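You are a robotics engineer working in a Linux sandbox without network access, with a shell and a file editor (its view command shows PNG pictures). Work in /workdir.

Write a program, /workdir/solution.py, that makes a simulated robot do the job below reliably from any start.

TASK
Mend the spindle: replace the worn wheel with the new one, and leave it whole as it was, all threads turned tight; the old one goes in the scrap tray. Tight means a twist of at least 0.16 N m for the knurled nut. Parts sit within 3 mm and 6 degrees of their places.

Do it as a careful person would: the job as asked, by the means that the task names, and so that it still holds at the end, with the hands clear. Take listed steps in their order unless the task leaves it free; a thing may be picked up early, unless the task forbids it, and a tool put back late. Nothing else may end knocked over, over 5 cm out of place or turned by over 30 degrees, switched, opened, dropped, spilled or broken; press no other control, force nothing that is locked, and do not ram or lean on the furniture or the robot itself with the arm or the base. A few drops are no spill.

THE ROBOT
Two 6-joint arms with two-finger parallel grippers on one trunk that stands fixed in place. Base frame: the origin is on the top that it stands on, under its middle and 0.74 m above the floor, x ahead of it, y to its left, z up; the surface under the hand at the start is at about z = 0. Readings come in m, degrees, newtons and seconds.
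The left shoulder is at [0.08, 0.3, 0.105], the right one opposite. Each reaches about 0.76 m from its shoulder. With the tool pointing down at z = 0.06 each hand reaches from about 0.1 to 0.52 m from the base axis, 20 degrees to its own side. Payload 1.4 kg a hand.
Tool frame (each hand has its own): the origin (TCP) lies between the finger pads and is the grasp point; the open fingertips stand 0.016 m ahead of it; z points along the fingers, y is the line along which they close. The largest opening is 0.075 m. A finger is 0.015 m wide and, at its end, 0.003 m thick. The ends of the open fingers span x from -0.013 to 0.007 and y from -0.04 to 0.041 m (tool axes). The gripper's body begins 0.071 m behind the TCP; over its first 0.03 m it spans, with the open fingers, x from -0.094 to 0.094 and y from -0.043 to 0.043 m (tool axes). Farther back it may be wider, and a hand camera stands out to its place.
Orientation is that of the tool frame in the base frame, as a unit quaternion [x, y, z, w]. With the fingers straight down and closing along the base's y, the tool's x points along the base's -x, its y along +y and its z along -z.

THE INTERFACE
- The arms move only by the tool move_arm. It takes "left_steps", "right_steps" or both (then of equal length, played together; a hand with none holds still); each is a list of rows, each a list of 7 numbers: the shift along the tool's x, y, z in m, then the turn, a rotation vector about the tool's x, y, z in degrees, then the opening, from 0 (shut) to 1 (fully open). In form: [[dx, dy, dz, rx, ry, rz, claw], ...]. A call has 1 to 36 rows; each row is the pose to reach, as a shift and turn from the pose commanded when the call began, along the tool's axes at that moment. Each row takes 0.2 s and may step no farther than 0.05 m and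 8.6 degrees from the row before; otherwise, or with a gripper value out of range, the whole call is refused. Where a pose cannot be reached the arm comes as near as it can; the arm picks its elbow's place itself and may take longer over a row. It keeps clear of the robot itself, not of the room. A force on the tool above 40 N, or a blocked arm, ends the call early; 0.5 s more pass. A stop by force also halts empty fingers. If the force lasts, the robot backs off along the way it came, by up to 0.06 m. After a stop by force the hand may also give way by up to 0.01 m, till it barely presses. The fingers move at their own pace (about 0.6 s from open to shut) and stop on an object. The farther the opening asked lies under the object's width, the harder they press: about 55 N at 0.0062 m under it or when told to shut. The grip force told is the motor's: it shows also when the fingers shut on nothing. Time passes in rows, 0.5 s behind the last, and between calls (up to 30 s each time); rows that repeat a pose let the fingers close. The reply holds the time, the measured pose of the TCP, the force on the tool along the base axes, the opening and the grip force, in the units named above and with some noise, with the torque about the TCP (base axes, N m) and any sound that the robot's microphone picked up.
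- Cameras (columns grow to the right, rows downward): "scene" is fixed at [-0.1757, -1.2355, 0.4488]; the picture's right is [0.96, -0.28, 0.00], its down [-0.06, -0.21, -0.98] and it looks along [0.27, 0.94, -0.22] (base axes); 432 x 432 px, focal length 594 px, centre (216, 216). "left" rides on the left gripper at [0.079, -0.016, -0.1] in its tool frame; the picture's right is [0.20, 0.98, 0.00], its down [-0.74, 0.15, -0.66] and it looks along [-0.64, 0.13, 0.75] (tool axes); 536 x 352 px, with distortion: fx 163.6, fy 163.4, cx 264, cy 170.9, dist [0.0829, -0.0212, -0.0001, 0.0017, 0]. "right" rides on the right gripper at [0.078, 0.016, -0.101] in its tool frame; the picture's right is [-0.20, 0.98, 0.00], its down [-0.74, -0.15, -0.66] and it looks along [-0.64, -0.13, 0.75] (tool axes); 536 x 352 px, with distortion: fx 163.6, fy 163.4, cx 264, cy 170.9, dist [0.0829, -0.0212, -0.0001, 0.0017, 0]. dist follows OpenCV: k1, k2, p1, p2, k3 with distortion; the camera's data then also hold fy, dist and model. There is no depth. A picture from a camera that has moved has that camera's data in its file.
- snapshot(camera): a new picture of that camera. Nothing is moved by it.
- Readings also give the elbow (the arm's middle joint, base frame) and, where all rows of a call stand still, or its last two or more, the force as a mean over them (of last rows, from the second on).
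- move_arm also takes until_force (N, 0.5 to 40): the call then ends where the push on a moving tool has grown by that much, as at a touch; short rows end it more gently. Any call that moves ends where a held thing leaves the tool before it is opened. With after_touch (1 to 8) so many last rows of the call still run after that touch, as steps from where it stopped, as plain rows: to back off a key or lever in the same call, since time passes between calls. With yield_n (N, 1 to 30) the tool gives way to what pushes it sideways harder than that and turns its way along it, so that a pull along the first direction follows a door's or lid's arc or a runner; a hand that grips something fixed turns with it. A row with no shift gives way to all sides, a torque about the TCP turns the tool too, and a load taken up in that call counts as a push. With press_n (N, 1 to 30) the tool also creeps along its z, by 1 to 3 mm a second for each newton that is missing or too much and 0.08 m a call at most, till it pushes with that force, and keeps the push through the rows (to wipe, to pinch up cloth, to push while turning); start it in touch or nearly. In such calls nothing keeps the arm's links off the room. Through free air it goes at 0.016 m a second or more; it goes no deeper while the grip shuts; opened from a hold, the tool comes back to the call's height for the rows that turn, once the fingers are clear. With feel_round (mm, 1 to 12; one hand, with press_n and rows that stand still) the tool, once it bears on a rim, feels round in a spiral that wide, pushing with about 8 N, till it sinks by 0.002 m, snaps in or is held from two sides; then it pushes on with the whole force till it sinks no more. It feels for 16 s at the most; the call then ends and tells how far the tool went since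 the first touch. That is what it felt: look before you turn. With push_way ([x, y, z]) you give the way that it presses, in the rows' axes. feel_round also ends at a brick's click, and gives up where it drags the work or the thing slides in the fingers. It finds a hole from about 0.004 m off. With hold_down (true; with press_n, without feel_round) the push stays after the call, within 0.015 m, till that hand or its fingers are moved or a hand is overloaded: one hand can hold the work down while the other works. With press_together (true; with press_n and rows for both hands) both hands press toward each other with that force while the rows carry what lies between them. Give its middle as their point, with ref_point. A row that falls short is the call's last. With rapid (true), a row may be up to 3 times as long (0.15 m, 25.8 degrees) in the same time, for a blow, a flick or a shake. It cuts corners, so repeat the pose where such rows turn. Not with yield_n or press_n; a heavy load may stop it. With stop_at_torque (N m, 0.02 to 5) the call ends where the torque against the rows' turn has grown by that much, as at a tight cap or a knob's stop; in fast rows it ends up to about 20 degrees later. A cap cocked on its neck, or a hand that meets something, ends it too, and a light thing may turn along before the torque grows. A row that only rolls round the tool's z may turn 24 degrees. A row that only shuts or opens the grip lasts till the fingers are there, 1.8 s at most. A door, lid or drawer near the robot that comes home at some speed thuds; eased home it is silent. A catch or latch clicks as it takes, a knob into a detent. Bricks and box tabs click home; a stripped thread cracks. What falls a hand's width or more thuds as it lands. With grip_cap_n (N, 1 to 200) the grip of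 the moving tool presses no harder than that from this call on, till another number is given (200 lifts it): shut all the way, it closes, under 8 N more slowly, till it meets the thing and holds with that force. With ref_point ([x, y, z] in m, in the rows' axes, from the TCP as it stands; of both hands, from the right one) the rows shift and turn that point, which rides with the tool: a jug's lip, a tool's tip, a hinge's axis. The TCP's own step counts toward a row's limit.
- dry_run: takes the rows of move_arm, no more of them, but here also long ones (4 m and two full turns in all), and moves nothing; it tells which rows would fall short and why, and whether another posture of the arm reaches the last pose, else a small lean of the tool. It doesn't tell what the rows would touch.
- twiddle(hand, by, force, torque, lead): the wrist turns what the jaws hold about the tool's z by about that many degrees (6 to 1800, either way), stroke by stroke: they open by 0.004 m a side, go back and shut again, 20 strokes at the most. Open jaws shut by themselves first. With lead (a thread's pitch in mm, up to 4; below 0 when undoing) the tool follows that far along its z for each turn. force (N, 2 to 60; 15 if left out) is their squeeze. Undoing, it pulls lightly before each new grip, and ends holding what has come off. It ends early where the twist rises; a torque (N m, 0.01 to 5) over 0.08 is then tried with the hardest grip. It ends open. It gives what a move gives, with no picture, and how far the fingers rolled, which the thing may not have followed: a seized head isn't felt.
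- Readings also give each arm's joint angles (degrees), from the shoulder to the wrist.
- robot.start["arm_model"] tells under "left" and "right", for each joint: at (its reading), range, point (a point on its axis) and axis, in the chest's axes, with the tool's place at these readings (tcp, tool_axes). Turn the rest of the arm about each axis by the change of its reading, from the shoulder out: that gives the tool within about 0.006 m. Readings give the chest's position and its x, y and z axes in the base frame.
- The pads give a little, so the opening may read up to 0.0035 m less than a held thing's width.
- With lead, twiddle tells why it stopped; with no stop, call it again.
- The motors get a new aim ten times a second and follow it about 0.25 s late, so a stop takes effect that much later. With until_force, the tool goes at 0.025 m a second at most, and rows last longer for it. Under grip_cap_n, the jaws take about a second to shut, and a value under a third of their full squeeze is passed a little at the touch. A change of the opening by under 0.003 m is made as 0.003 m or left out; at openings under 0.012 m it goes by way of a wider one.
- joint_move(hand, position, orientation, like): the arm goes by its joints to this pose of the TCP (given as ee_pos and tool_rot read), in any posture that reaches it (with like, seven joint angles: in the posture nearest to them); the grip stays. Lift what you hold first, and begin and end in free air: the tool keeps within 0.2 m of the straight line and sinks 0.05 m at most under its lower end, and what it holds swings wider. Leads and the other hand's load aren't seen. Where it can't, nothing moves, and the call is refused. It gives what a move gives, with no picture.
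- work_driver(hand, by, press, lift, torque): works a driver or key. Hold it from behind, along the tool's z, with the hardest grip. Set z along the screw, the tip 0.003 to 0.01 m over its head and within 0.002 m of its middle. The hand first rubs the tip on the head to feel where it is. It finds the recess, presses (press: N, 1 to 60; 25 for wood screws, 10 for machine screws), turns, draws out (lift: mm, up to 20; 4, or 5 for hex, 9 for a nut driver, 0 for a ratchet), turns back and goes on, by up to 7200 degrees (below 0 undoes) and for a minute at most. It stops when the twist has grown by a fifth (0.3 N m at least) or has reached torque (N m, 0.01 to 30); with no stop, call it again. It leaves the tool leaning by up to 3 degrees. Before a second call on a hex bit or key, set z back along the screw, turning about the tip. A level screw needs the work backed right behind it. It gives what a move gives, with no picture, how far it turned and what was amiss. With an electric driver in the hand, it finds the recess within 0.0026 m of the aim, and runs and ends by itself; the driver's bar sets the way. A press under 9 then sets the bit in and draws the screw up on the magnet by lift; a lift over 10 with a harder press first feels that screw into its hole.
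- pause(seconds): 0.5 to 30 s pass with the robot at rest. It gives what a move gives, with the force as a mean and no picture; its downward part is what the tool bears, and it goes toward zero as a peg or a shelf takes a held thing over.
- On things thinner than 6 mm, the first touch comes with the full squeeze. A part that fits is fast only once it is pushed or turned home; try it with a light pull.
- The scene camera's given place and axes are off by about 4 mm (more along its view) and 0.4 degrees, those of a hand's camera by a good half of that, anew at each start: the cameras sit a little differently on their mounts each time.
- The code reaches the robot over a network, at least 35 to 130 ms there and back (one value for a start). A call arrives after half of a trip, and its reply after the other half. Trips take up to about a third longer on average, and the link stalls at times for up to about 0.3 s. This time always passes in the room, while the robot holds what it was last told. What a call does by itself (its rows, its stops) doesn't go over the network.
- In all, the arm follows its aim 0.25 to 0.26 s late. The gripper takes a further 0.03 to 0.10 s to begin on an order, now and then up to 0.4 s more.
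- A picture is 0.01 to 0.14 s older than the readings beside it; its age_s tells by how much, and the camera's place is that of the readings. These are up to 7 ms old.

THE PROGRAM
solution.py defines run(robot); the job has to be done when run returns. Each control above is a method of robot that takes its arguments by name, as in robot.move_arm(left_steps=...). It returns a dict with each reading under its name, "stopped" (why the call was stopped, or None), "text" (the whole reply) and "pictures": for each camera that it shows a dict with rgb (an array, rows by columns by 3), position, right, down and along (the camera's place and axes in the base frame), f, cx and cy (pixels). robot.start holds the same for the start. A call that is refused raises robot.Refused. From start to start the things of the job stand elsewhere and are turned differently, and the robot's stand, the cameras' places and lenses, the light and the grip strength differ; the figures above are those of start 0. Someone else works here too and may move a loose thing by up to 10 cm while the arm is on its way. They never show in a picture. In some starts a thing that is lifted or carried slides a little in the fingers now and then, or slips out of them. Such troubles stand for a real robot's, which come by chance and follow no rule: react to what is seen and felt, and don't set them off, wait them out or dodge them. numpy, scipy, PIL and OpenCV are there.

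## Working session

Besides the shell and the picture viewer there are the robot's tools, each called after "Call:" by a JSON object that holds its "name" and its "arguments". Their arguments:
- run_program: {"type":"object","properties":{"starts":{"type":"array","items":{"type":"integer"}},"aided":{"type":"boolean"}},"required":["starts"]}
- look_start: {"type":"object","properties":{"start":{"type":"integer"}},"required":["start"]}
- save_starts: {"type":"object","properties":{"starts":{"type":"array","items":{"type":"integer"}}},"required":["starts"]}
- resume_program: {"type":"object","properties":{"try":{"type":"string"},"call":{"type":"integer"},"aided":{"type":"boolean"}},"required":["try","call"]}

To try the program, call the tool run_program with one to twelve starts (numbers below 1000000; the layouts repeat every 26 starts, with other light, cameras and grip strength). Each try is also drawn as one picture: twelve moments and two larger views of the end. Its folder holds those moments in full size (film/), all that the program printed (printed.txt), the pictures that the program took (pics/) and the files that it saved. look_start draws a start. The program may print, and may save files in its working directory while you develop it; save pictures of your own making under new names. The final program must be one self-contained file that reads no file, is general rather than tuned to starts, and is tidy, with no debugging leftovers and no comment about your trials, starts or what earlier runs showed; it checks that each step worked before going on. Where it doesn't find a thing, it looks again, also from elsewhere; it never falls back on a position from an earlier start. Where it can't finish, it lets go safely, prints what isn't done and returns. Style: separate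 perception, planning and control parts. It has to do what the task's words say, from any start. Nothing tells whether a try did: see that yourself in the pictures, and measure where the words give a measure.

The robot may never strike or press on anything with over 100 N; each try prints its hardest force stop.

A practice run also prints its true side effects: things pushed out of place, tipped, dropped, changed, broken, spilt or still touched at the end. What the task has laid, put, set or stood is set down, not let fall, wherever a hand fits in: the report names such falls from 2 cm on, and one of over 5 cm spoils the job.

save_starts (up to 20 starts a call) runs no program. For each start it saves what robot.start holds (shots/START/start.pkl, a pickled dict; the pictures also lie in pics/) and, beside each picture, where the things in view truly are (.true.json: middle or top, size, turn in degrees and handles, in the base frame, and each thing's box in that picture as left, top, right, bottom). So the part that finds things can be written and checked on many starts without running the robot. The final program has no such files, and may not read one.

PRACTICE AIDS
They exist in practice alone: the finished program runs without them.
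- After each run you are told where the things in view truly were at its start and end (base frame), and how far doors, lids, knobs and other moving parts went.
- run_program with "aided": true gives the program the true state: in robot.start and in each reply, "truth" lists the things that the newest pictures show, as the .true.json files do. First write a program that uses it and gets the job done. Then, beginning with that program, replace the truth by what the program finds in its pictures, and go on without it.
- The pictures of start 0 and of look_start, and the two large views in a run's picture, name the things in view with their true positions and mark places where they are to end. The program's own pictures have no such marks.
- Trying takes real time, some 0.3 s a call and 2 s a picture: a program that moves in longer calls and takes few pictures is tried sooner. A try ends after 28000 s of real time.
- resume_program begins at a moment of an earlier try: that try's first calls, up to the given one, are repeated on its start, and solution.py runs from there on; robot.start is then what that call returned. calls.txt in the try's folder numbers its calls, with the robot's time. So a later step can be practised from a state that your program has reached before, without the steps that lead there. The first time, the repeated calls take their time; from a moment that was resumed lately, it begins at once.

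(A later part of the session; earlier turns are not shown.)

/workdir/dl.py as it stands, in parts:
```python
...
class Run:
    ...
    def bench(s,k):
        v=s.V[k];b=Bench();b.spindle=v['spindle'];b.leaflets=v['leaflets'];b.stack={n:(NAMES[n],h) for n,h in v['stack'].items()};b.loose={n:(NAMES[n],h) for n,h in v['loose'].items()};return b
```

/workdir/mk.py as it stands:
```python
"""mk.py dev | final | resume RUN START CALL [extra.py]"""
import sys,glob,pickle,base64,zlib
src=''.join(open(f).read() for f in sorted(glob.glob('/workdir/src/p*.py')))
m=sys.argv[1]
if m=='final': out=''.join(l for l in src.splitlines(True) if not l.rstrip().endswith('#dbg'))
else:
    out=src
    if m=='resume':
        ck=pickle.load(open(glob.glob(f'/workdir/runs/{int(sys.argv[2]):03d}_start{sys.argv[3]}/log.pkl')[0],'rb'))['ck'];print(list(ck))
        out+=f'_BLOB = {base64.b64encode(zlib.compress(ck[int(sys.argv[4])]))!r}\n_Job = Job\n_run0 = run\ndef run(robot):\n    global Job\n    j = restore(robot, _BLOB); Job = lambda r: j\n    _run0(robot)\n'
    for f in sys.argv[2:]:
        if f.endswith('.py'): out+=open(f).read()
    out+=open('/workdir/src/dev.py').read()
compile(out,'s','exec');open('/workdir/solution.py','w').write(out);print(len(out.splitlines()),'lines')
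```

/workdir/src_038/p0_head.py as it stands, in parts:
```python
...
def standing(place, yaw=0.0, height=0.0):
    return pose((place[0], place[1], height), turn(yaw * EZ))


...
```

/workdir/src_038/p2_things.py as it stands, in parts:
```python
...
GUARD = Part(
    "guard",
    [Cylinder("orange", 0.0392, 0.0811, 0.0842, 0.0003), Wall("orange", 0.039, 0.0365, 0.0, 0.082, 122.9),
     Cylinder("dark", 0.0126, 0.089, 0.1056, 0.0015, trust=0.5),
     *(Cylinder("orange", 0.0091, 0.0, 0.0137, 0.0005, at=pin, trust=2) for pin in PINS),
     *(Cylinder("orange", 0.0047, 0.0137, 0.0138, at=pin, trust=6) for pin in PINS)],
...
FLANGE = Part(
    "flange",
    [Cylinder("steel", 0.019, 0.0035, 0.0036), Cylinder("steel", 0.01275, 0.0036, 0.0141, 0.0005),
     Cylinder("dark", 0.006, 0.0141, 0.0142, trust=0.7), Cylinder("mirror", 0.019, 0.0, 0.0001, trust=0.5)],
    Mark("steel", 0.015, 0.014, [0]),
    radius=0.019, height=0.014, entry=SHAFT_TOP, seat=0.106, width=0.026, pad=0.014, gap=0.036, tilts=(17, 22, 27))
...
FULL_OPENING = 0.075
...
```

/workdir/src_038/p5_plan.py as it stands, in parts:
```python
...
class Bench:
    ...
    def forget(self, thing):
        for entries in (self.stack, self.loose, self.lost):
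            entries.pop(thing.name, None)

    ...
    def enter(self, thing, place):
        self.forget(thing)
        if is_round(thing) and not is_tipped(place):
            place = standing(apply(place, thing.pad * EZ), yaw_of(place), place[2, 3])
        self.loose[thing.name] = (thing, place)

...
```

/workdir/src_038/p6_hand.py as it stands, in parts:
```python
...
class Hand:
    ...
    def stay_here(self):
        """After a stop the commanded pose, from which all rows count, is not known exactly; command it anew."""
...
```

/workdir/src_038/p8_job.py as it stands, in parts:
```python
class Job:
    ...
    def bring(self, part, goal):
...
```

View /workdir/v/nut041.png

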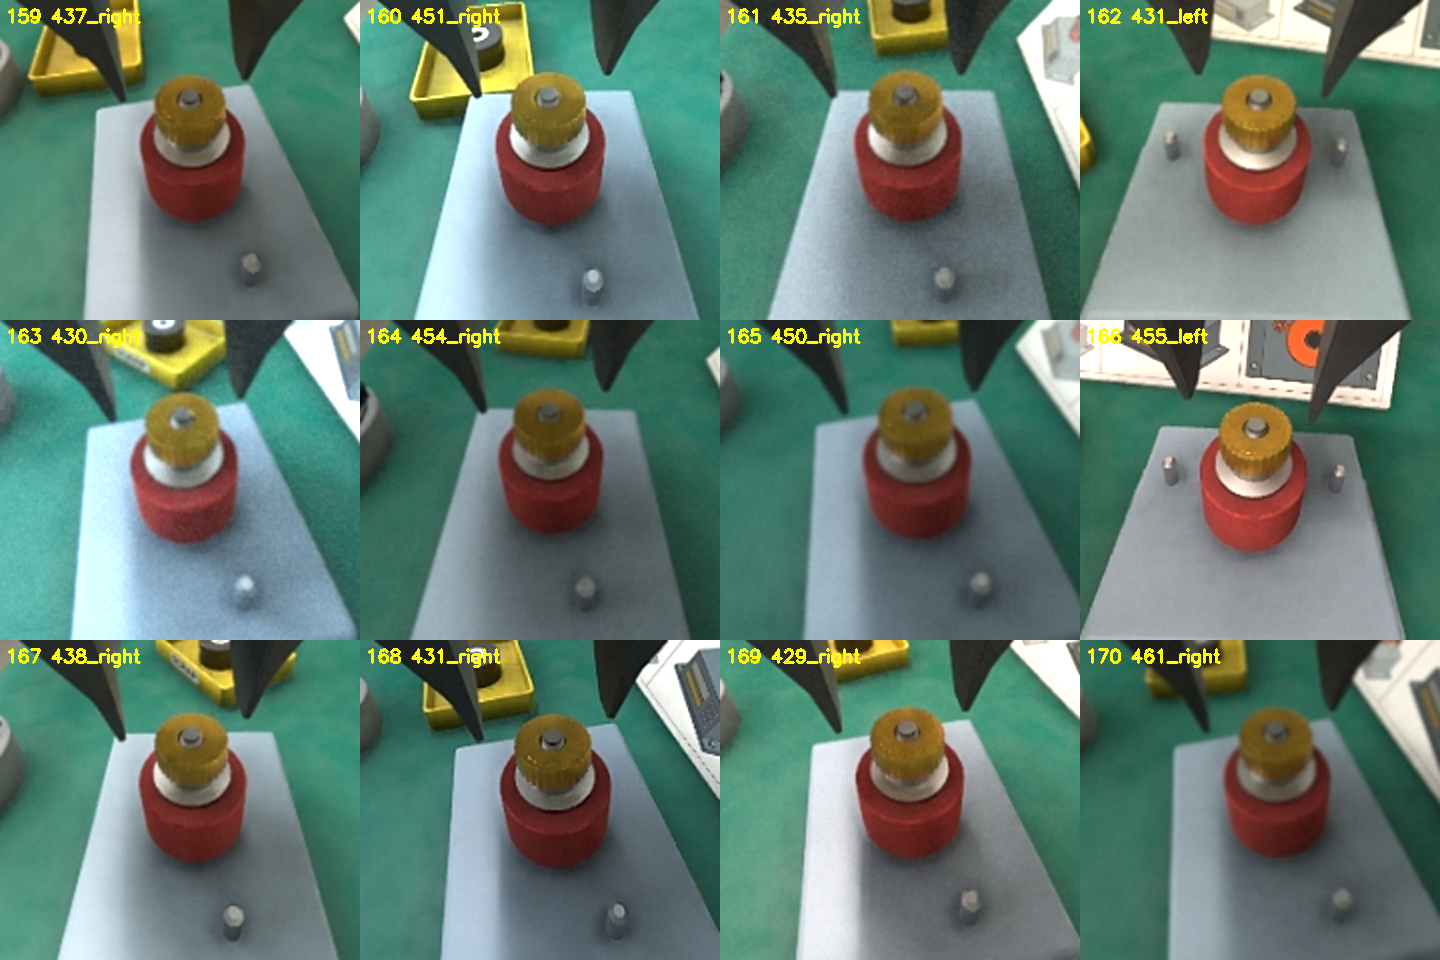

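Call:
{"name": "run_program", "arguments": {"starts": [171,172,173,174,175,176,177,178,179,180,181,182]}}

```text
start 171: the program ran to its end; ended at 782 s after 444 calls; force stops 0; side effects: none; picture: runs/042_start171/film.png
truly, at the start (base frame, m): new wheel middle [0.21, -0.377, 0.016], turned 157.0 degrees; wheel flange middle [0.2, -0.17, 0.113], turned -90.0 degrees; wheel guard middle [0.2, -0.17, 0.117], turned -90.0 degrees; worn wheel middle [0.2, -0.17, 0.09], turned -90.0 degrees; scrap top [0.2, 0.055, 0.004], turned -72.0 degrees; leaflet middle [0.429, -0.094, 0.133], turned -86.0 degrees; scrap tray middle [0.2, 0.055, 0.015], turned -72.0 degrees; tumbler lid middle [0.22, 0.565, 0.011], turned -90.0 degrees
truly, at the end (base frame, m): new wheel middle [0.2, -0.17, 0.09], turned -106.0 degrees; wheel flange middle [0.2, -0.17, 0.113], turned -90.0 degrees; wheel guard middle [0.2, -0.17, 0.117], turned -90.0 degrees; knurled nut middle [0.2, -0.17, 0.127], turned -58.0 degrees; worn wheel middle [0.201, 0.058, 0.02], turned -57.0 degrees; scrap top [0.2, 0.055, 0.004], turned -72.0 degrees; guide pillar middle [0.099, -0.695, 0.053], turned -90.0 degrees; guide pillar middle [0.051, -0.695, 0.053], turned -90.0 degrees; punch middle [0.099, -0.74, 0.034], turned -90.0 degrees; die bush middle [0.18, -0.75, 0.011], turned -90.0 degrees; punch middle [0.051, -0.74, 0.034], turned -90.0 degrees; die spring middle [0.245, -0.765, 0.015], turned -90.0 degrees; white tool block middle [0.075, -0.77, 0.013], turned -90.0 degrees; leaflet middle [0.429, -0.094, 0.133], turned -86.0 degrees; scrap tray middle [0.2, 0.055, 0.015], turned -72.0 degrees
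Trouble: the guard slipped out of the fingers.
The new wheel is on, the nut is tight, the guard is back and the worn wheel lies in the scrap tray.

start 172: the program ran to its end; ended at 791 s after 443 calls; force stops 0; side effects: none; picture: runs/042_start172/film.png
truly, at the start (base frame, m): new wheel middle [0.151, -0.248, 0.016], turned 80.0 degrees; wheel guard middle [0.15, -0.02, 0.117], turned -90.0 degrees; worn wheel middle [0.15, -0.02, 0.09], turned -90.0 degrees; scrap top [0.267, 0.262, 0.004], turned -51.0 degrees; scrap tray middle [0.267, 0.262, 0.015], turned -51.0 degrees; die spring middle [0.195, -0.615, 0.015], turned -90.0 degrees; die bush middle [0.13, -0.6, 0.011], turned -90.0 degrees; guide pillar middle [0.049, -0.545, 0.053], turned -90.0 degrees; guide pillar middle [0.001, -0.545, 0.053], turned -90.0 degrees; white tool block middle [0.025, -0.62, 0.013], turned -90.0 degrees; leaflet middle [0.36, -0.112, 0.133], turned -96.0 degrees; lid knob middle [0.1, 0.57, 0.01], turned -90.0 degrees
truly, at the end (base frame, m): new wheel middle [0.15, -0.02, 0.09], turned 140.0 degrees; wheel guard middle [0.15, -0.02, 0.117], turned -90.0 degrees; worn wheel middle [0.271, 0.266, 0.02], turned -30.0 degrees; scrap top [0.267, 0.262, 0.004], turned -51.0 degrees; guide pillar middle [0.049, -0.545, 0.053], turned -90.0 degrees; lid knob middle [0.1, 0.57, 0.01], turned -90.0 degrees; guide pillar middle [0.001, -0.545, 0.053], turned -90.0 degrees; die bush middle [0.13, -0.6, 0.011], turned -90.0 degrees; die spring middle [0.195, -0.615, 0.015], turned -90.0 degrees; punch middle [0.049, -0.59, 0.034], turned -90.0 degrees; scrap tray middle [0.267, 0.262, 0.015], turned -51.0 degrees; punch middle [0.001, -0.59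, 0.034], turned -90.0 degrees; white tool block middle [0.025, -0.62, 0.013], turned -90.0 degrees; bowl nut middle [-0.015, 0.57, 0.014], turned -90.0 degrees; thick washer middle [-0.015, 0.635, 0.017], turned -90.0 degrees; tumbler lid middle [0.17, 0.715, 0.011], turned -90.0 degrees
Trouble: the fingers did not get round the new wheel.
The new wheel is on, the nut is tight, the guard is back and the worn wheel lies in the scrap tray.

start 173: the program ran to its end; ended at 731 s after 424 calls; force stops 0; side effects: none; picture: runs/042_start173/film.png
truly, at the start (base frame, m): new wheel middle [0.247, -0.2, 0.016], turned -75.0 degrees; wheel flange middle [0.2, -0.07, 0.113], turned -90.0 degrees; wheel guard middle [0.2, -0.07, 0.117], turned -90.0 degrees; worn wheel middle [0.2, -0.07, 0.09], turned -90.0 degrees; scrap tray middle [0.244, 0.244, 0.015], turned -104.0 degrees; leaflet middle [0.451, -0.052, 0.133], turned -89.0 degrees; lid knob middle [0.15, 0.52, 0.01], turned -90.0 degrees; guide pillar middle [0.099, -0.595, 0.053], turned -90.0 degrees; die spring middle [0.245, -0.665, 0.015], turned -90.0 degrees; die bush middle [0.18, -0.65, 0.011], turned -90.0 degrees; punch middle [0.099, -0.64, 0.034], turned -90.0 degrees; tumbler lid middle [0.22, 0.665, 0.011], turned -90.0 degrees
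truly, at the end (base frame, m): new wheel middle [0.2, -0.07, 0.09], turned -96.0 degrees; wheel flange middle [0.2, -0.07, 0.113], turned -90.0 degrees; wheel guard middle [0.2, -0.07, 0.117], turned -90.0 degrees; worn wheel middle [0.245, 0.245, 0.02], turned -20.0 degrees; scrap top [0.245, 0.244, 0.004], turned -104.0 degrees; lid knob middle [0.15, 0.52, 0.01], turned -90.0 degrees; guide pillar middle [0.099, -0.595, 0.053], turned -90.0 degrees; guide pillar middle [0.051, -0.595, 0.053], turned -90.0 degrees; scrap tray middle [0.245, 0.244, 0.015], turned -104.0 degrees; punch middle [0.099, -0.64, 0.034], turned -90.0 degrees; die bush middle [0.18, -0.65, 0.011], turned -90.0 degrees; punch middle [0.051, -0.64, 0.034], turned -90.0 degrees; die spring middle [0.245, -0.665, 0.015], turned -90.0 degrees; tumbler lid middle [0.22, 0.665, 0.011], turned -90.0 degrees; white tool block middle [0.075, -0.67, 0.013], turned -90.0 degrees
The new wheel is on, the nut is tight, the guard is back and the worn wheel lies in the scrap tray.

start 174: the program ran to its end; ended at 760 s after 437 calls; force stops 0; side effects: none; picture: runs/042_start174/film.png
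truly, at the start (base frame, m): new wheel middle [0.142, -0.17, 0.016], turned -8.0 degrees; wheel flange middle [0.2, 0.03, 0.113], turned -90.0 degrees; wheel guard middle [0.2, 0.03, 0.117], turned -90.0 degrees; worn wheel middle [0.2, 0.03, 0.09], turned -90.0 degrees; scrap top [0.268, 0.26, 0.004], turned -80.0 degrees; scrap tray middle [0.268, 0.26, 0.015], turned -80.0 degrees; leaflet middle [0.395, -0.096, 0.133], turned -89.0 degrees; die spring middle [0.245, -0.565, 0.015], turned -90.0 degrees; die bush middle [0.18, -0.55, 0.011], turned -90.0 degrees; lid knob middle [0.15, 0.62, 0.01], turned -90.0 degrees
truly, at the end (base frame, m): new wheel middle [0.2, 0.03, 0.09], turned 41.0 degrees; wheel flange middle [0.2, 0.03, 0.113], turned -90.0 degrees; wheel guard middle [0.2, 0.03, 0.117], turned -90.0 degrees; guide pillar middle [0.099, -0.495, 0.053], turned -90.0 degrees; punch middle [0.099, -0.54, 0.034], turned -90.0 degrees; guide pillar middle [0.051, -0.495, 0.053], turned -90.0 degrees; die bush middle [0.18, -0.55, 0.011], turned -90.0 degrees; die spring middle [0.245, -0.565, 0.015], turned -90.0 degrees; punch middle [0.051, -0.54, 0.034], turned -90.0 degrees; white tool block middle [0.075, -0.57, 0.013], turned -90.0 degrees; scrap tray middle [0.268, 0.26, 0.015], turned -80.0 degrees; bowl nut middle [0.035, 0.62, 0.014], turned -90.0 degrees; coil spring middle [0.035, 0.73, 0.027], turned -90.0 degrees; tumbler lid middle [0.22, 0.765, 0.011], turned -90.0 degrees; spring board middle [0.035, 0.725, 0.01], turned -90.0 degrees; leaflet middle [0.395, -0.096, 0.133], turned -89.0 degrees
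Trouble: the guard slipped out of the fingers.
The new wheel is on, the nut is tight, the guard is back and the worn wheel lies in the scrap tray.

start 175: the program ran to its end; ended at 725 s after 429 calls; force stops 0; side effects: none; picture: runs/042_start175/film.png
truly, at the start (base frame, m): new wheel middle [0.094, -0.094, 0.016], turned -157.0 degrees; wheel flange middle [0.2, -0.07, 0.113], turned -90.0 degrees; wheel guard middle [0.2, -0.07, 0.117], turned -90.0 degrees; worn wheel middle [0.2, -0.07, 0.09], turned -90.0 degrees; scrap top [0.231, 0.223, 0.004], turned -71.0 degrees; scrap tray middle [0.231, 0.223, 0.015], turned -71.0 degrees; leaflet middle [0.49, 0.013, 0.133], turned -99.0 degrees; tumbler lid middle [0.22, 0.665, 0.011], turned -90.0 degrees; bowl nut middle [0.035, 0.52, 0.014], turned -90.0 degrees
truly, at the end (base frame, m): new wheel middle [0.2, -0.07, 0.09], turned 133.0 degrees; wheel flange middle [0.2, -0.07, 0.113], turned -91.0 degrees; wheel guard middle [0.2, -0.07, 0.117], turned -90.0 degrees; knurled nut middle [0.2, -0.07, 0.127], turned -47.0 degrees; worn wheel middle [0.238, 0.23, 0.02], turned -79.0 degrees; scrap top [0.231, 0.223, 0.004], turned -71.0 degrees; guide pillar middle [0.099, -0.595, 0.053], turned -90.0 degrees; guide pillar middle [0.051, -0.595, 0.053], turned -90.0 degrees; bowl nut middle [0.035, 0.52, 0.014], turned -90.0 degrees; punch middle [0.099, -0.64, 0.034], turned -90.0 degrees; scrap tray middle [0.231, 0.223, 0.015], turned -71.0 degrees; die bush middle [0.18, -0.65, 0.011], turned -90.0 degrees; die spring middle [0.245, -0.665, 0.015], turned -90.0 degrees; tumbler lid middle [0.22, 0.665, 0.011], turned -90.0 degrees; punch middle [0.051, -0.64, 0.034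], turned -90.0 degrees; spring board middle [0.035, 0.625, 0.01], turned -90.0 degrees
Trouble: the guard does not lie as it did.
The new wheel is on, the nut is tight, the guard is back and the worn wheel lies in the scrap tray.

start 176: the program ran to its end; ended at 737 s after 415 calls; force stops 0; side effects: none; picture: runs/042_start176/film.png
truly, at the start (base frame, m): new wheel middle [0.212, -0.169, 0.016], turned 125.0 degrees; wheel flange middle [0.2, -0.02, 0.113], turned -90.0 degrees; wheel guard middle [0.2, -0.02, 0.117], turned -90.0 degrees; knurled nut middle [0.2, -0.02, 0.127], turned -90.0 degrees; worn wheel middle [0.2, -0.02, 0.09], turned -90.0 degrees; scrap top [0.194, 0.172, 0.004], turned -112.0 degrees; scrap tray middle [0.194, 0.172, 0.015], turned -112.0 degrees; leaflet middle [0.472, 0.097, 0.133], turned -76.0 degrees; die spring middle [0.245, -0.615, 0.015], turned -90.0 degrees; die bush middle [0.18, -0.6, 0.011], turned -90.0 degrees; guide pillar middle [0.099, -0.545, 0.053], turned -90.0 degrees; tumbler lid middle [0.22, 0.715, 0.011], turned -90.0 degrees
truly, at the end (base frame, m): new wheel middle [0.2, -0.02, 0.09], turned 155.0 degrees; wheel flange middle [0.2, -0.02, 0.113], turned -88.0 degrees; wheel guard middle [0.2, -0.02, 0.117], turned -90.0 degrees; knurled nut middle [0.2, -0.02, 0.127], turned -48.0 degrees; worn wheel middle [0.193, 0.174, 0.02], turned -90.0 degrees; scrap top [0.194, 0.172, 0.004], turned -112.0 degrees; guide pillar middle [0.099, -0.545, 0.053], turned -90.0 degrees; guide pillar middle [0.051, -0.545, 0.053], turned -90.0 degrees; punch middle [0.099, -0.59, 0.034], turned -90.0 degrees; die bush middle [0.18, -0.6, 0.011], turned -90.0 degrees; die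 spring middle [0.245, -0.615, 0.015], turned -90.0 degrees; punch middle [0.051, -0.59, 0.034], turned -90.0 degrees; white tool block middle [0.075, -0.62, 0.013], turned -90.0 degrees; scrap tray middle [0.194, 0.172, 0.015], turned -112.0 degrees
The new wheel is on, the nut is tight, the guard is back and the worn wheel lies in the scrap tray.

start 177: the program ran to its end; ended at 711 s after 410 calls; force stops 0; side effects: none; picture: runs/042_start177/film.png
truly, at the start (base frame, m): new wheel middle [0.178, -0.221, 0.016], turned 87.0 degrees; wheel flange middle [0.2, -0.07, 0.113], turned -90.0 degrees; wheel guard middle [0.2, -0.07, 0.117], turned -90.0 degrees; worn wheel middle [0.2, -0.07, 0.09], turned -90.0 degrees; scrap top [0.217, 0.181, 0.004], turned -119.0 degrees; leaflet middle [0.46, -0.167, 0.133], turned -74.0 degrees; scrap tray middle [0.217, 0.181, 0.015], turned -119.0 degrees; lid knob middle [0.15, 0.52, 0.01], turned -90.0 degrees; guide pillar middle [0.099, -0.595, 0.053], turned -90.0 degrees; die spring middle [0.245, -0.665, 0.015], turned -90.0 degrees; die bush middle [0.18, -0.65, 0.011], turned -90.0 degrees; guide pillar middle [0.051, -0.595, 0.053], turned -90.0 degrees; punch middle [0.099, -0.64, 0.034], turned -90.0 degrees; tumbler lid middle [0.22, 0.665, 0.011], turned -90.0 degrees; punch middle [0.051, -0.64, 0.034], turned -90.0 degrees
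truly, at the end (base frame, m): new wheel middle [0.2, -0.07, 0.09], turned 157.0 degrees; wheel flange middle [0.2, -0.07, 0.113], turned -90.0 degrees; wheel guard middle [0.2, -0.07, 0.117], turned -90.0 degrees; worn wheel middle [0.219, 0.183, 0.02], turned -80.0 degrees; lid knob middle [0.15, 0.52, 0.01], turned -90.0 degrees; guide pillar middle [0.099, -0.595, 0.053], turned -90.0 degrees; guide pillar middle [0.051, -0.595, 0.053], turned -90.0 degrees; punch middle [0.099, -0.64, 0.034], turned -90.0 degrees; die bush middle [0.18, -0.65, 0.011], turned -90.0 degrees; die spring middle [0.245, -0.665, 0.015], turned -90.0 degrees; punch middle [0.051, -0.64, 0.034], turned -90.0 degrees; scrap tray middle [0.217, 0.181, 0.015], turned -119.0 degrees; white tool block middle [0.075, -0.67, 0.013], turned -90.0 degrees; leaflet middle [0.46, -0.167, 0.133], turned -74.0 degrees
The new wheel is on, the nut is tight, the guard is back and the worn wheel lies in the scrap tray.

start 178: the program ran to its end; ended at 448 s after 221 calls; force stops 0; side effects: none; picture: runs/042_start178/film.png
truly, at the start (base frame, m): new wheel middle [0.183, -0.359, 0.016], turned -45.0 degrees; wheel flange middle [0.2, -0.17, 0.113], turned -90.0 degrees; wheel guard middle [0.2, -0.17, 0.117], turned -90.0 degrees; worn wheel middle [0.2, -0.17, 0.09], turned -90.0 degrees; scrap top [0.183, 0.056, 0.004], turned -91.0 degrees; leaflet middle [0.446, -0.204, 0.133], turned -90.0 degrees; scrap tray middle [0.183, 0.056, 0.015], turned -91.0 degrees; tumbler lid middle [0.22, 0.565, 0.011], turned -90.0 degrees
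truly, at the end (base frame, m): new wheel middle [0.183, -0.359, 0.016], turned -45.0 degrees; wheel flange middle [0.174, -0.195, 0.082], turned -83.0 degrees; wheel guard middle [0.165, -0.572, 0.053], turned 151.0 degrees; knurled nut middle [0.343, -0.564, 0.007], turned -131.0 degrees; worn wheel middle [0.2, -0.17, 0.09], turned -91.0 degrees; scrap top [0.183, 0.056, 0.004], turned -91.0 degrees; guide pillar middle [0.099, -0.695, 0.053], turned -90.0 degrees; leaflet middle [0.446, -0.204, 0.133], turned -90.0 degrees; guide pillar middle [0.051, -0.695, 0.053], turned -90.0 degrees; die bush middle [0.18, -0.75, 0.011], turned -90.0 degrees; die spring middle [0.245, -0.765, 0.015], turned -90.0 degrees; punch middle [0.051, -0.74, 0.034], turned -90.0 degrees; white tool block middle [0.075, -0.77, 0.013], turned -90.0 degrees; scrap tray middle [0.183, 0.056, 0.015], turned -91.0 degrees
Trouble: the guard slipped out of the fingers.
Trouble: the flange slipped out of the fingers.
Trouble: no hand gets at the flange.
Trouble: no hand gets at the flange.
Trouble: no hand gets at the flange.
Trouble: no hand gets at the flange.
Trouble: no hand gets at the flange.
Trouble: no hand gets at the flange.
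Trouble: no hand gets at the flange.
Trouble: no hand gets at the flange.
Trouble: no hand gets at the flange.
Trouble: no hand gets at the flange.
Trouble: no hand gets at the flange.
Stopped: the flange could not be brought to the table.
Not done: flange to the table, worn wheel to the tray, new wheel to the spindle, flange to the spindle, nut to the spindle, guard to the spindle.

start 179: the program ran to its end; ended at 709 s after 416 calls; force stops 0; side effects: none; picture: runs/042_start179/film.png
truly, at the start (base frame, m): new wheel middle [0.229, -0.405, 0.016], turned 53.0 degrees; wheel guard middle [0.2, -0.17, 0.117], turned -90.0 degrees; worn wheel middle [0.2, -0.17, 0.09], turned -90.0 degrees; scrap top [0.152, 0.047, 0.004], turned -89.0 degrees; leaflet middle [0.419, -0.083, 0.133], turned -92.0 degrees; tumbler lid middle [0.22, 0.565, 0.011], turned -90.0 degrees; scrap tray middle [0.152, 0.047, 0.015], turned -89.0 degrees
truly, at the end (base frame, m): new wheel middle [0.2, -0.17, 0.09], turned 133.0 degrees; wheel guard middle [0.2, -0.17, 0.117], turned -90.0 degrees; worn wheel middle [0.154, 0.051, 0.02], turned -59.0 degrees; scrap top [0.152, 0.047, 0.004], turned -89.0 degrees; guide pillar middle [0.099, -0.695, 0.053], turned -90.0 degrees; guide pillar middle [0.051, -0.695, 0.053], turned -90.0 degrees; die bush middle [0.18, -0.75, 0.011], turned -90.0 degrees; punch middle [0.051, -0.74, 0.034], turned -90.0 degrees; die spring middle [0.245, -0.765, 0.015], turned -90.0 degrees; white tool block middle [0.075, -0.77, 0.013], turned -90.0 degrees; leaflet middle [0.419, -0.083, 0.133], turned -92.0 degrees; scrap tray middle [0.152, 0.047, 0.015], turned -89.0 degrees
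The new wheel is on, the nut is tight, the guard is back and the worn wheel lies in the scrap tray.

start 180: the program ran to its end; ended at 751 s after 452 calls; force stops 0; side effects: none; picture: runs/042_start180/film.png
truly, at the start (base frame, m): new wheel middle [0.177, -0.456, 0.016], turned -6.0 degrees; wheel flange middle [0.2, -0.17, 0.113], turned -90.0 degrees; wheel guard middle [0.2, -0.17, 0.117], turned -90.0 degrees; worn wheel middle [0.2, -0.17, 0.09], turned -90.0 degrees; scrap top [0.342, 0.087, 0.004], turned -66.0 degrees; leaflet middle [0.464, -0.268, 0.133], turned -93.0 degrees; scrap tray middle [0.342, 0.087, 0.015], turned -66.0 degrees; tumbler lid middle [0.22, 0.565, 0.011], turned -90.0 degrees
truly, at the end (base frame, m): new wheel middle [0.2, -0.17, 0.09], turned 111.0 degrees; wheel flange middle [0.2, -0.17, 0.113], turned -96.0 degrees; wheel guard middle [0.2, -0.17, 0.117], turned -90.0 degrees; worn wheel middle [0.343, 0.09, 0.02], turned -88.0 degrees; scrap top [0.342, 0.087, 0.004], turned -66.0 degrees; guide pillar middle [0.099, -0.695, 0.053], turned -90.0 degrees; guide pillar middle [0.051, -0.695, 0.053], turned -90.0 degrees; leaflet middle [0.464, -0.268, 0.133], turned -93.0 degrees; die bush middle [0.18, -0.75, 0.011], turned -90.0 degrees; punch middle [0.051, -0.74, 0.034], turned -90.0 degrees; die spring middle [0.245, -0.765, 0.015], turned -90.0 degrees; white tool block middle [0.075, -0.77, 0.013], turned -90.0 degrees; scrap tray middle [0.342, 0.087, 0.015], turned -66.0 degrees
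Trouble: the new wheel slipped out of the fingers.
Trouble: the flange slipped out of the fingers.
The new wheel is on, the nut is tight, the guard is back and the worn wheel lies in the scrap tray.

start 181: the program ran to its end; ended at 759 s after 424 calls; force stops 0; side effects: none; picture: runs/042_start181/film.png
truly, at the start (base frame, m): new wheel middle [0.107, 0.071, 0.016], turned -124.0 degrees; wheel flange middle [0.2, 0.08, 0.113], turned -90.0 degrees; wheel guard middle [0.2, 0.08, 0.117], turned -90.0 degrees; knurled nut middle [0.2, 0.08, 0.127], turned -90.0 degrees; worn wheel middle [0.2, 0.08, 0.09], turned -90.0 degrees; scrap top [0.332, 0.31, 0.004], turned -101.0 degrees; scrap tray middle [0.332, 0.31, 0.015], turned -101.0 degrees; leaflet middle [0.491, -0.033, 0.133], turned -91.0 degrees; die spring middle [0.245, -0.515, 0.015], turned -90.0 degrees; guide pillar middle [0.099, -0.445, 0.053], turned -90.0 degrees; guide pillar middle [0.051, -0.445, 0.053], turned -90.0 degrees
truly, at the end (base frame, m): new wheel middle [0.2, 0.08, 0.09], turned -54.0 degrees; wheel flange middle [0.2, 0.08, 0.113], turned -90.0 degrees; wheel guard middle [0.2, 0.08, 0.117], turned -90.0 degrees; knurled nut middle [0.2, 0.08, 0.127], turned -47.0 degrees; worn wheel middle [0.334, 0.311, 0.02], turned -30.0 degrees; scrap top [0.332, 0.31, 0.004], turned -101.0 degrees; guide pillar middle [0.099, -0.445, 0.053], turned -90.0 degrees; punch middle [0.099, -0.49, 0.034], turned -90.0 degrees; die bush middle [0.18, -0.5, 0.011], turned -90.0 degrees; die spring middle [0.245, -0.515, 0.015], turned -90.0 degrees; guide pillar middle [0.051, -0.445, 0.053], turned -90.0 degrees; punch middle [0.051, -0.49, 0.034],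 turned -90.0 degrees; white tool block middle [0.075, -0.52, 0.013], turned -90.0 degrees; scrap tray middle [0.332, 0.31, 0.015], turned -101.0 degrees; lid knob middle [0.15, 0.67, 0.01], turned -90.0 degrees; bowl nut middle [0.035, 0.67, 0.014], turned -90.0 degrees
Trouble: the guard slipped out of the fingers.
The new wheel is on, the nut is tight, the guard is back and the worn wheel lies in the scrap tray.

start 182: the program ran to its end; ended at 796 s after 447 calls; force stops 0; side effects: none; picture: runs/042_start182/film.png
truly, at the start (base frame, m): new wheel middle [0.228, -0.289, 0.016], turned 14.0 degrees; wheel flange middle [0.2, -0.17, 0.113], turned -90.0 degrees; wheel guard middle [0.2, -0.17, 0.117], turned -90.0 degrees; worn wheel middle [0.2, -0.17, 0.09], turned -90.0 degrees; scrap top [0.136, 0.083, 0.004], turned -90.0 degrees; leaflet middle [0.391, -0.245, 0.133], turned -85.0 degrees; tumbler lid middle [0.22, 0.565, 0.011], turned -90.0 degrees; scrap tray middle [0.136, 0.083, 0.015], turned -90.0 degrees; guide pillar middle [0.051, -0.695, 0.053], turned -90.0 degrees; die bush middle [0.18, -0.75, 0.011], turned -90.0 degrees; die spring middle [0.245, -0.765, 0.015], turned -90.0 degrees; punch middle [0.051, -0.74, 0.034], turned -90.0 degrees
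truly, at the end (base frame, m): new wheel middle [0.2, -0.17, 0.09], turned -36.0 degrees; wheel flange middle [0.2, -0.17, 0.113], turned -104.0 degrees; wheel guard middle [0.2, -0.17, 0.117], turned -90.0 degrees; worn wheel middle [0.137, 0.086, 0.02], turned -50.0 degrees; scrap top [0.136, 0.083, 0.004], turned -90.0 degrees; leaflet middle [0.391, -0.245, 0.133], turned -85.0 degrees; guide pillar middle [0.099, -0.695, 0.053], turned -90.0 degrees; guide pillar middle [0.051, -0.695, 0.053], turned -90.0 degrees; punch middle [0.099, -0.74, 0.034], turned -90.0 degrees; die bush middle [0.18, -0.75, 0.011], turned -90.0 degrees; punch middle [0.051, -0.74, 0.034], turned -90.0 degrees; die spring middle [0.245, -0.765, 0.015], turned -90.0 degrees; white tool block middle [0.075, -0.77, 0.013], turned -90.0 degrees; scrap tray middle [0.136, 0.083, 0.015], turned -90.0 degrees
The new wheel is on, the nut is tight, the guard is back and the worn wheel lies in the scrap tray.
```

```bash
cd /workdir && python3 - <<'E'
import glob,cv2,numpy as np
key=lambda x:int(x.split('/')[-1].split('_')[0])
F=sorted(glob.glob('runs/042_start178/pics/*.png'),key=key);print([f.split('/')[-1] for f in F[-18:]])
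T=[]
for f in F[-14:-9]+F[-1:]:
    im=np.clip(cv2.imread(f)[::-1,::-1]*1.4,0,255).astype(np.uint8).copy();cv2.putText(im,f.split('/')[-1],(5,22),0,0.6,(0,255,255),2);T.append(im)
G=sorted(glob.glob('runs/042_start174/pics/*.png'),key=key)
y=[((lambda h:((h[...,0]>21)&(h[...,0]<31)&(h[...,1]>150)).mean())(cv2.cvtColor(cv2.imread(f),cv2.COLOR_BGR2HSV))) for f in G]
L=[f for f,v in zip(G,y) if v>0.012];print(L[-3:],G[-1])
for f in L[-2:]+[sorted(glob.glob('runs/042_start174/film/*'))[-1]]:
    im=cv2.resize(cv2.imread(f),(536,352));cv2.putText(im,'174 '+f.split('/')[-1],(5,22),0,0.6,(0,255,255),2);T.append(im)
cv2.imwrite('v/a.png',np.vstack([np.hstack(T[i:i+3]) for i in (0,3,6)]))
E
```

```text
['227_right.png', '230_right.png', '232_right.png', '233_right.png', '235_right.png', '236_right.png', '237_right.png', '238_right.png', '241_right.png', '242_right.png', '244_right.png', '245_right.png', '246_right.png', '247_right.png', '249_right.png', '252_right.png', '254_right.png', '256_right.png']
['runs/042_start174/pics/421_left.png', 'runs/042_start174/pics/436_left.png', 'runs/042_start174/pics/449_left.png'] runs/042_start174/pics/482_left.png
```

View /workdir/v/a.png

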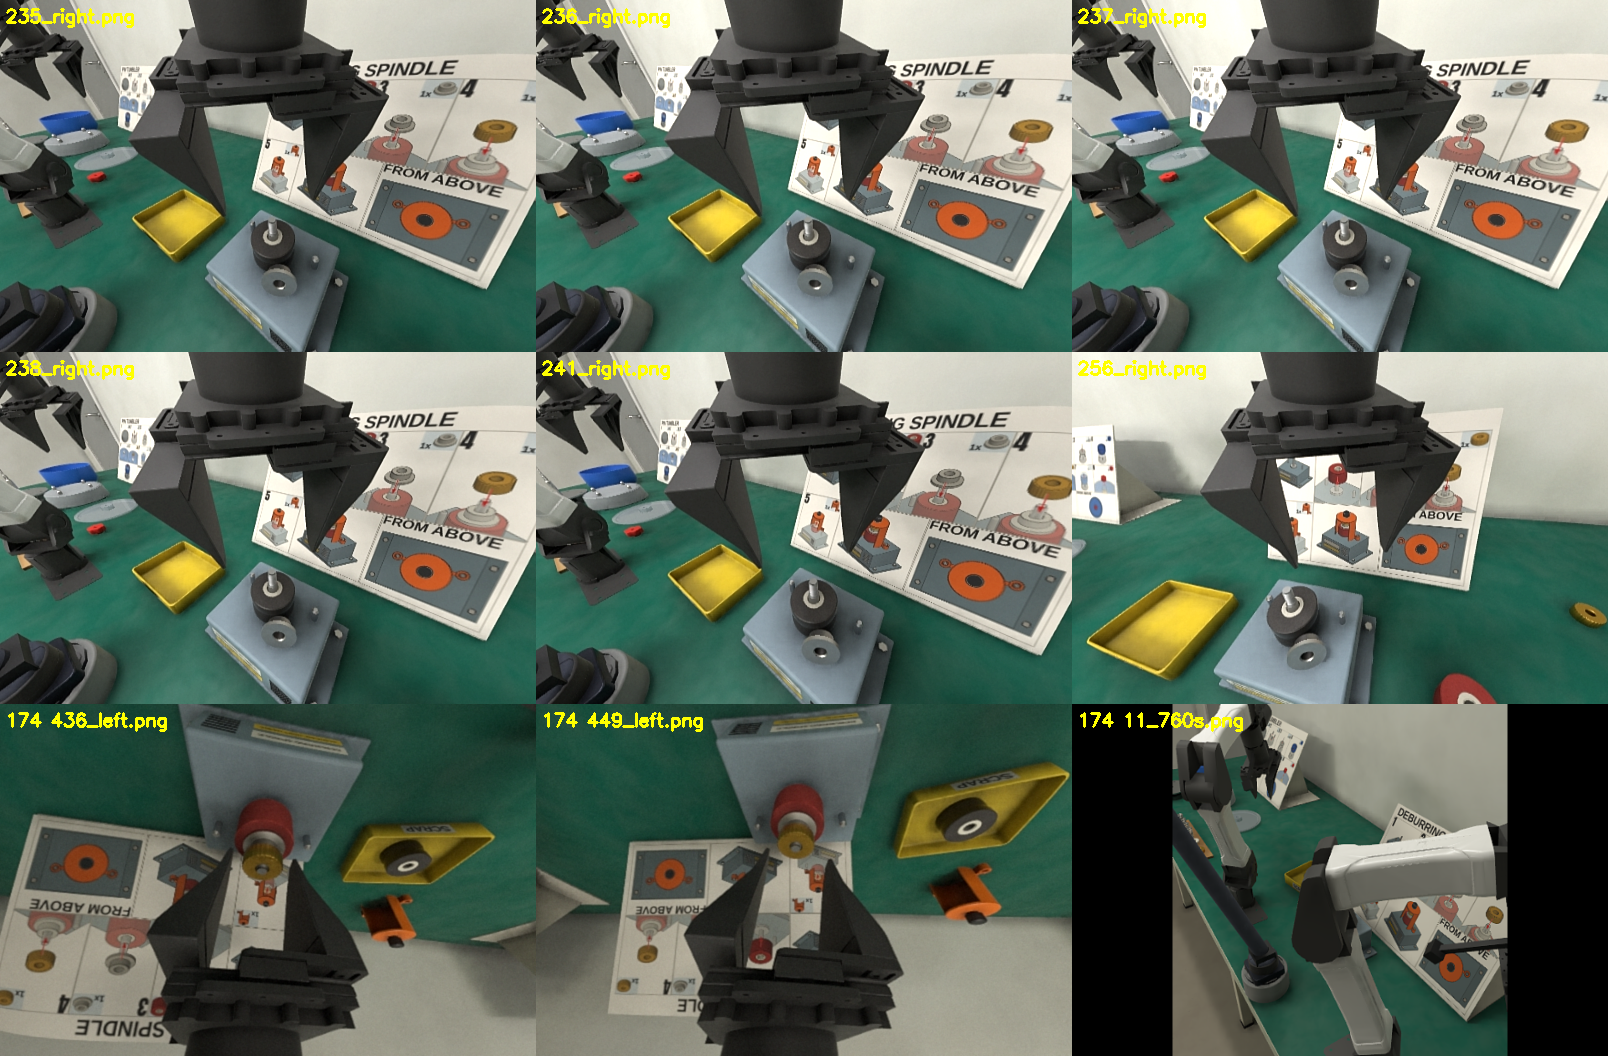

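```bash
cd /workdir && python3 mk.py dev && cat x_one.py x_flip.py && cat dl.py && cat f13.py
```

```text
2170 lines
def _one(s): s.bring(*s.to_do[0])
_Job.mend = _one
def _one(s):
    global TURNING_TILTS
    def safe(f, *a):
        try: f(*a)
        except Trouble as t: note("TR", t); s.back_off()
    def spoil():
        tool = s.reach(FLANGE, "rim"); h = s.hand; pl = s.bench.place_of(FLANGE); h.settle(tool); h.grip(FLANGE)
        h.held = h.holding(FLANGE, tool, pl).held; h.part = FLANGE; s.bench.forget(FLANGE); h.move(raised(h.now, .04))
        s.turn_over()
    _bg = best_grasp
    for t in (-32, 38):
        globals()["best_grasp"] = lambda hands, bench, part, goal, tilts, least: _bg(hands, bench, part, goal, (t,) if goal == "rim" else tilts, least)
        note("TEST right it", t)
        safe(s.bring, FLANGE, "table")
        note("TEST nut")
        s.bench.enter(turned_over(NUT), s.bench.place_of(NUT))
        safe(s.bring, NUT, "table")
        note("TEST make flange UD")
        if t < 0: safe(spoil)
_Job.mend = _one
"""offline helpers for new-format logs"""
import numpy as np, cv2, pickle, glob, time, sys
from mont import mont
from dv import big, dots, start, truth
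np.set_printoptions(precision=4, suppress=True, linewidth=200)
for f in sorted(glob.glob('/workdir/src/p*.py')): exec(open(f).read())
def log(n, s): return pickle.load(open(f'/workdir/runs/{n:03d}_start{s}/log.pkl','rb'))
def frames(L):
    st={};out={}
    for e in L['log']:
        st.update({k:v for k,v in e['r'].items() if k not in('pictures','truth')})
        for c,p in e['r'].get('pictures',{}).items(): out[e['n'],c]=dict(p=p,c=c,w=st.get(c+'_width'),st=dict(st),truth={t['name']:t for t in e['r'].get('truth',[])})
    return out
def deser(ss):
    out=[]
    for n,d in ss:
        o=globals()[n].__new__(globals()[n]);o.__dict__.update(d);out.append(o)
    return out
def overlay(p,items,s=3):
    im=big(p,s);P=Picture(p)
    for solids,seen,screens in items:
        E=outline(P,solids,seen,screens) if isinstance(solids,list) else solids
        if not len(E.points): continue
        sc=EdgeScan(P,E,seen,np.zeros(3),7);o,b=sc.nearest_edges(.8);ok=(b>.3)&(abs(o)<.8);c=E.colours!=''
        dots(im,sc.pixels[ok&c],s,(0,255,0));dots(im,sc.pixels[~ok&c],s,(0,0,255));dots(im,sc.pixels[~c],s,(255,255,0),0)
    return im
def fmt(T): return f"{(T[:3,3]*1e3).round(1)} z{np.degrees(T[:2,2]).round(1)} yaw {heading(T[:3,0]):.1f}"
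def crop(im,uv,s,half):
    x,y=int(uv[0]*s),int(uv[1]*s);pad=cv2.copyMakeBorder(im,half,half,half,half,0)
    x=min(max(x,0),im.shape[1]);y=min(max(y,0),im.shape[0])
    return pad[y:y+2*half,x:x+2*half]
VERB=[0]
def note(*a):
    if VERB[0]: print(*a)
def tru(n): return ''
def turn_onto(a, b):
    axis = np.cross(a, b)
    return unit(axis) * np.degrees(np.arctan2(np.linalg.norm(axis), a @ b))
NAMES={t.name:t for t in (*STACK,NEW_WHEEL,TRAY)}
class Run:
    def __init__(s,n,st):
        s.L=log(n,st);s.F=frames(s.L);s.V={v['id'][0]:v for v in s.L['views']}
    def p(s,k): return s.F[s.V[k]['id']]['p']
    def truth(s,k): return s.F[s.V[k]['id']]['truth']
    def view(s,k):
        v=s.V[k];return hand_view(Picture(s.p(k)),v['camera']@inverse(v['mount']),v['mount'],v['width'])
    def bench(s,k):
        v=s.V[k];b=Bench();b.spindle=v['spindle'];b.leaflets=v['leaflets'];b.stack={n:(NAMES[n],h) for n,h in v['stack'].items()};b.loose={n:(NAMES[n],h) for n,h in v['loose'].items()};return b
from dl import *
ims=[]
for a in sys.argv[1:]:
    a,t=a.split(':');T=NAMES[t.replace('_',' ')];n,r=a.split('/');s,k=map(int,r.split('@'));R=Run(int(n),s);v=R.view(k);b=R.bench(k);V=R.V[k];tool=V['camera']@inverse(V['mount'])
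    if V['part']: v=v.behind([(NAMES[V['part']].solids,tool@V['held'])])
    v=v.behind(b.things(T));f=sight(v,T,b.place_of(T),.006);print(a,round(f.support,2),f.count)
    ims.append(crop(overlay(R.p(k),[(T.solids,f.seen,v.screens)],2),v.picture.project(apply(f.seen,.02*EZ)),2,180))
cv2.imwrite('v/a.png',np.hstack(ims))
```

Call:
{"name": "run_program", "arguments": {"starts": [178], "aided": true}}

```text
start 178: the program ran to its end; ended at 723 s after 423 calls; force stops 0; side effects: none; picture: runs/043_start178/film.png
truly, at the start (base frame, m): new wheel middle [0.183, -0.359, 0.016], turned -45.0 degrees; wheel flange middle [0.2, -0.17, 0.113], turned -90.0 degrees; wheel guard middle [0.2, -0.17, 0.117], turned -90.0 degrees; worn wheel middle [0.2, -0.17, 0.09], turned -90.0 degrees; scrap top [0.183, 0.056, 0.004], turned -91.0 degrees; leaflet middle [0.446, -0.204, 0.133], turned -90.0 degrees; scrap tray middle [0.183, 0.056, 0.015], turned -91.0 degrees; tumbler lid middle [0.22, 0.565, 0.011], turned -90.0 degrees
truly, at the end (base frame, m): new wheel middle [0.2, -0.17, 0.09], turned 69.0 degrees; wheel flange middle [0.2, -0.17, 0.113], turned -91.0 degrees; wheel guard middle [0.2, -0.17, 0.117], turned -90.0 degrees; worn wheel middle [0.186, 0.061, 0.02], turned -89.0 degrees; scrap top [0.183, 0.056, 0.004], turned -91.0 degrees; guide pillar middle [0.099, -0.695, 0.053], turned -90.0 degrees; guide pillar middle [0.051, -0.695, 0.053], turned -90.0 degrees; leaflet middle [0.446, -0.204, 0.133], turned -90.0 degrees; die bush middle [0.18, -0.75, 0.011], turned -90.0 degrees; die spring middle [0.245, -0.765, 0.015], turned -90.0 degrees; punch middle [0.051, -0.74, 0.034], turned -90.0 degrees; white tool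 block middle [0.075, -0.77, 0.013], turned -90.0 degrees; scrap tray middle [0.183, 0.056, 0.015], turned -91.0 degrees
The new wheel is on, the nut is tight, the guard is back and the worn wheel lies in the scrap tray.
```

```bash
cd /workdir && grep STEP runs/043_start178/notes.txt; tail -4 runs/042_start178/calls.txt; cat > x_lost.py <<'E'
def _one(s):
    r = s.hand.robot.pause(seconds=0.5)
    for h in s.hands:
        h.reply = r; h.opening = FULL_OPENING; h.offset = h.usual_offset; h.stay_here()
    s.bench.forget(FLANGE); s.bench.lost[FLANGE.name] = s.bench.spindle[:3, 3]
    s.bench.enter(GUARD, standing((0.165, -0.572), 241))
    s.bring(*s.to_do[0])
_Job.mend = _one
E
python3 mk.py resume 43 178 $(grep "STEP flange table" runs/043_start178/notes.txt | head -1 | sed 's/^\[\([0-9]*\) .*/\1/') x_lost.py
```

```text
[24 32s] STEP guard table
[46 74s] STEP nut table
[156 299s] STEP flange table
[178 327s] STEP worn wheel tray
[200 357s] STEP new wheel spindle
[237 401s] STEP flange spindle
[265 432s] STEP nut spindle
[389 677s] STEP guard spindle
218 431.3 s snapshot
219 438.4 s move_arm
220 438.4 s snapshot
221 448.0 s move_arm
[24, 46, 156, 178, 200, 237, 265, 389]
2185 lines
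```

Call:
{"name": "resume_program", "arguments": {"try": "042_start178", "call": 221, "aided": true}}

```text
start 178: the program ran to its end; ended at 681 s after 61 calls; force stops 0; side effects: none; picture: runs/044_start178/film.png
truly, at the start (base frame, m): new wheel middle [0.183, -0.359, 0.016], turned -45.0 degrees; wheel flange middle [0.2, -0.17, 0.113], turned -90.0 degrees; wheel guard middle [0.2, -0.17, 0.117], turned -90.0 degrees; worn wheel middle [0.2, -0.17, 0.09], turned -90.0 degrees; scrap top [0.183, 0.056, 0.004], turned -91.0 degrees; leaflet middle [0.446, -0.204, 0.133], turned -90.0 degrees; scrap tray middle [0.183, 0.056, 0.015], turned -91.0 degrees; tumbler lid middle [0.22, 0.565, 0.011], turned -90.0 degrees
truly, at the end (base frame, m): new wheel middle [0.183, -0.359, 0.016], turned -45.0 degrees; wheel flange middle [0.174, -0.195, 0.082], turned -83.0 degrees; wheel guard middle [0.165, -0.572, 0.053], turned 151.0 degrees; knurled nut middle [0.343, -0.564, 0.007], turned -131.0 degrees; worn wheel middle [0.2, -0.17, 0.09], turned -91.0 degrees; guide pillar middle [0.099, -0.695, 0.053], turned -90.0 degrees; guide pillar middle [0.051, -0.695, 0.053], turned -90.0 degrees; leaflet middle [0.446, -0.204, 0.133], turned -90.0 degrees; die bush middle [0.18, -0.75, 0.011], turned -90.0 degrees; die spring middle [0.245, -0.765, 0.015], turned -90.0 degrees; punch middle [0.051, -0.74, 0.034], turned -90.0 degrees; white tool block middle [0.075, -0.77, 0.013], turned -90.0 degrees; scrap tray middle [0.183, 0.056, 0.015], turned -91.0 degrees
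Trouble: no hand gets at the flange.
Trouble: no hand gets at the flange.
Trouble: no hand gets at the flange.
Trouble: no hand gets at the flange.
Trouble: no hand gets at the flange.
Trouble: no hand gets at the flange.
Trouble: no hand gets at the flange.
Trouble: no hand gets at the flange.
Trouble: no hand gets at the flange.
Trouble: no hand gets at the flange.
Trouble: no hand gets at the flange.
Trouble: no hand gets at the flange.
Stopped: the flange could not be brought to the table.
Not done: flange to the table, worn wheel to the tray, new wheel to the spindle, flange to the spindle, nut to the spindle, guard to the spindle.
```

```bash
cd /workdir && grep "find\|look at" runs/044_start178/notes.txt | cut -c1-250 | head -14
```

```text
[5 454s]   find flange [('[ 164.  -200.9   84.3] z[49.7 26.2] yaw -10.1', 0.79, 58, ''), ('[ 223.2 -134.6   76.8] z[-27.7 -30.3] yaw 39.8', 0.79, 37, '')] T[0.174, -0.195] foot 0.056 yaw -83 tilt 101
[8 464s]   find flange [('[ 223.6 -134.2   76.6] z[-27.  -31.7] yaw 39.4', 0.8, 31, '')] T[0.174, -0.195] foot 0.056 yaw -83 tilt 101
[11 474s]   find flange [('[ 164.3 -200.8   84.5] z[49.7 26.3] yaw 25.7', 0.74, 51, '')] T[0.174, -0.195] foot 0.056 yaw -83 tilt 101
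[14 485s]   find flange [('[ 164.8 -201.6   84.3] z[49.8 25.9] yaw 25.3', 0.8, 53, ''), ('[ 225.6 -134.7   75.5] z[-26.4 -28.9] yaw 39.8', 0.82, 28, '')] T[0.174, -0.195] foot 0.056 yaw -83 tilt 101
[16 485s]   find flange [('[ 225.5 -134.5   75.9] z[-29.9 -26.3] yaw 40.0', 0.83, 29, '')] T[0.174, -0.195] foot 0.056 yaw -83 tilt 101
[19 502s]   find flange [] T[0.174, -0.195] foot 0.056 yaw -83 tilt 101
[21 513s]   find flange [] T[0.174, -0.195] foot 0.056 yaw -83 tilt 101
[23 523s]   find flange [] T[0.174, -0.195] foot 0.056 yaw -83 tilt 101
[26 538s]   find flange [] T[0.174, -0.195] foot 0.056 yaw -83 tilt 101
[28 548s]   find flange [] T[0.174, -0.195] foot 0.056 yaw -83 tilt 101
[30 556s]   find flange [] T[0.174, -0.195] foot 0.056 yaw -83 tilt 101
[33 571s]   find flange [] T[0.174, -0.195] foot 0.056 yaw -83 tilt 101
[35 576s]   find flange [] T[0.174, -0.195] foot 0.056 yaw -83 tilt 101
[37 582s]   find flange [] T[0.174, -0.195] foot 0.056 yaw -83 tilt 101
```

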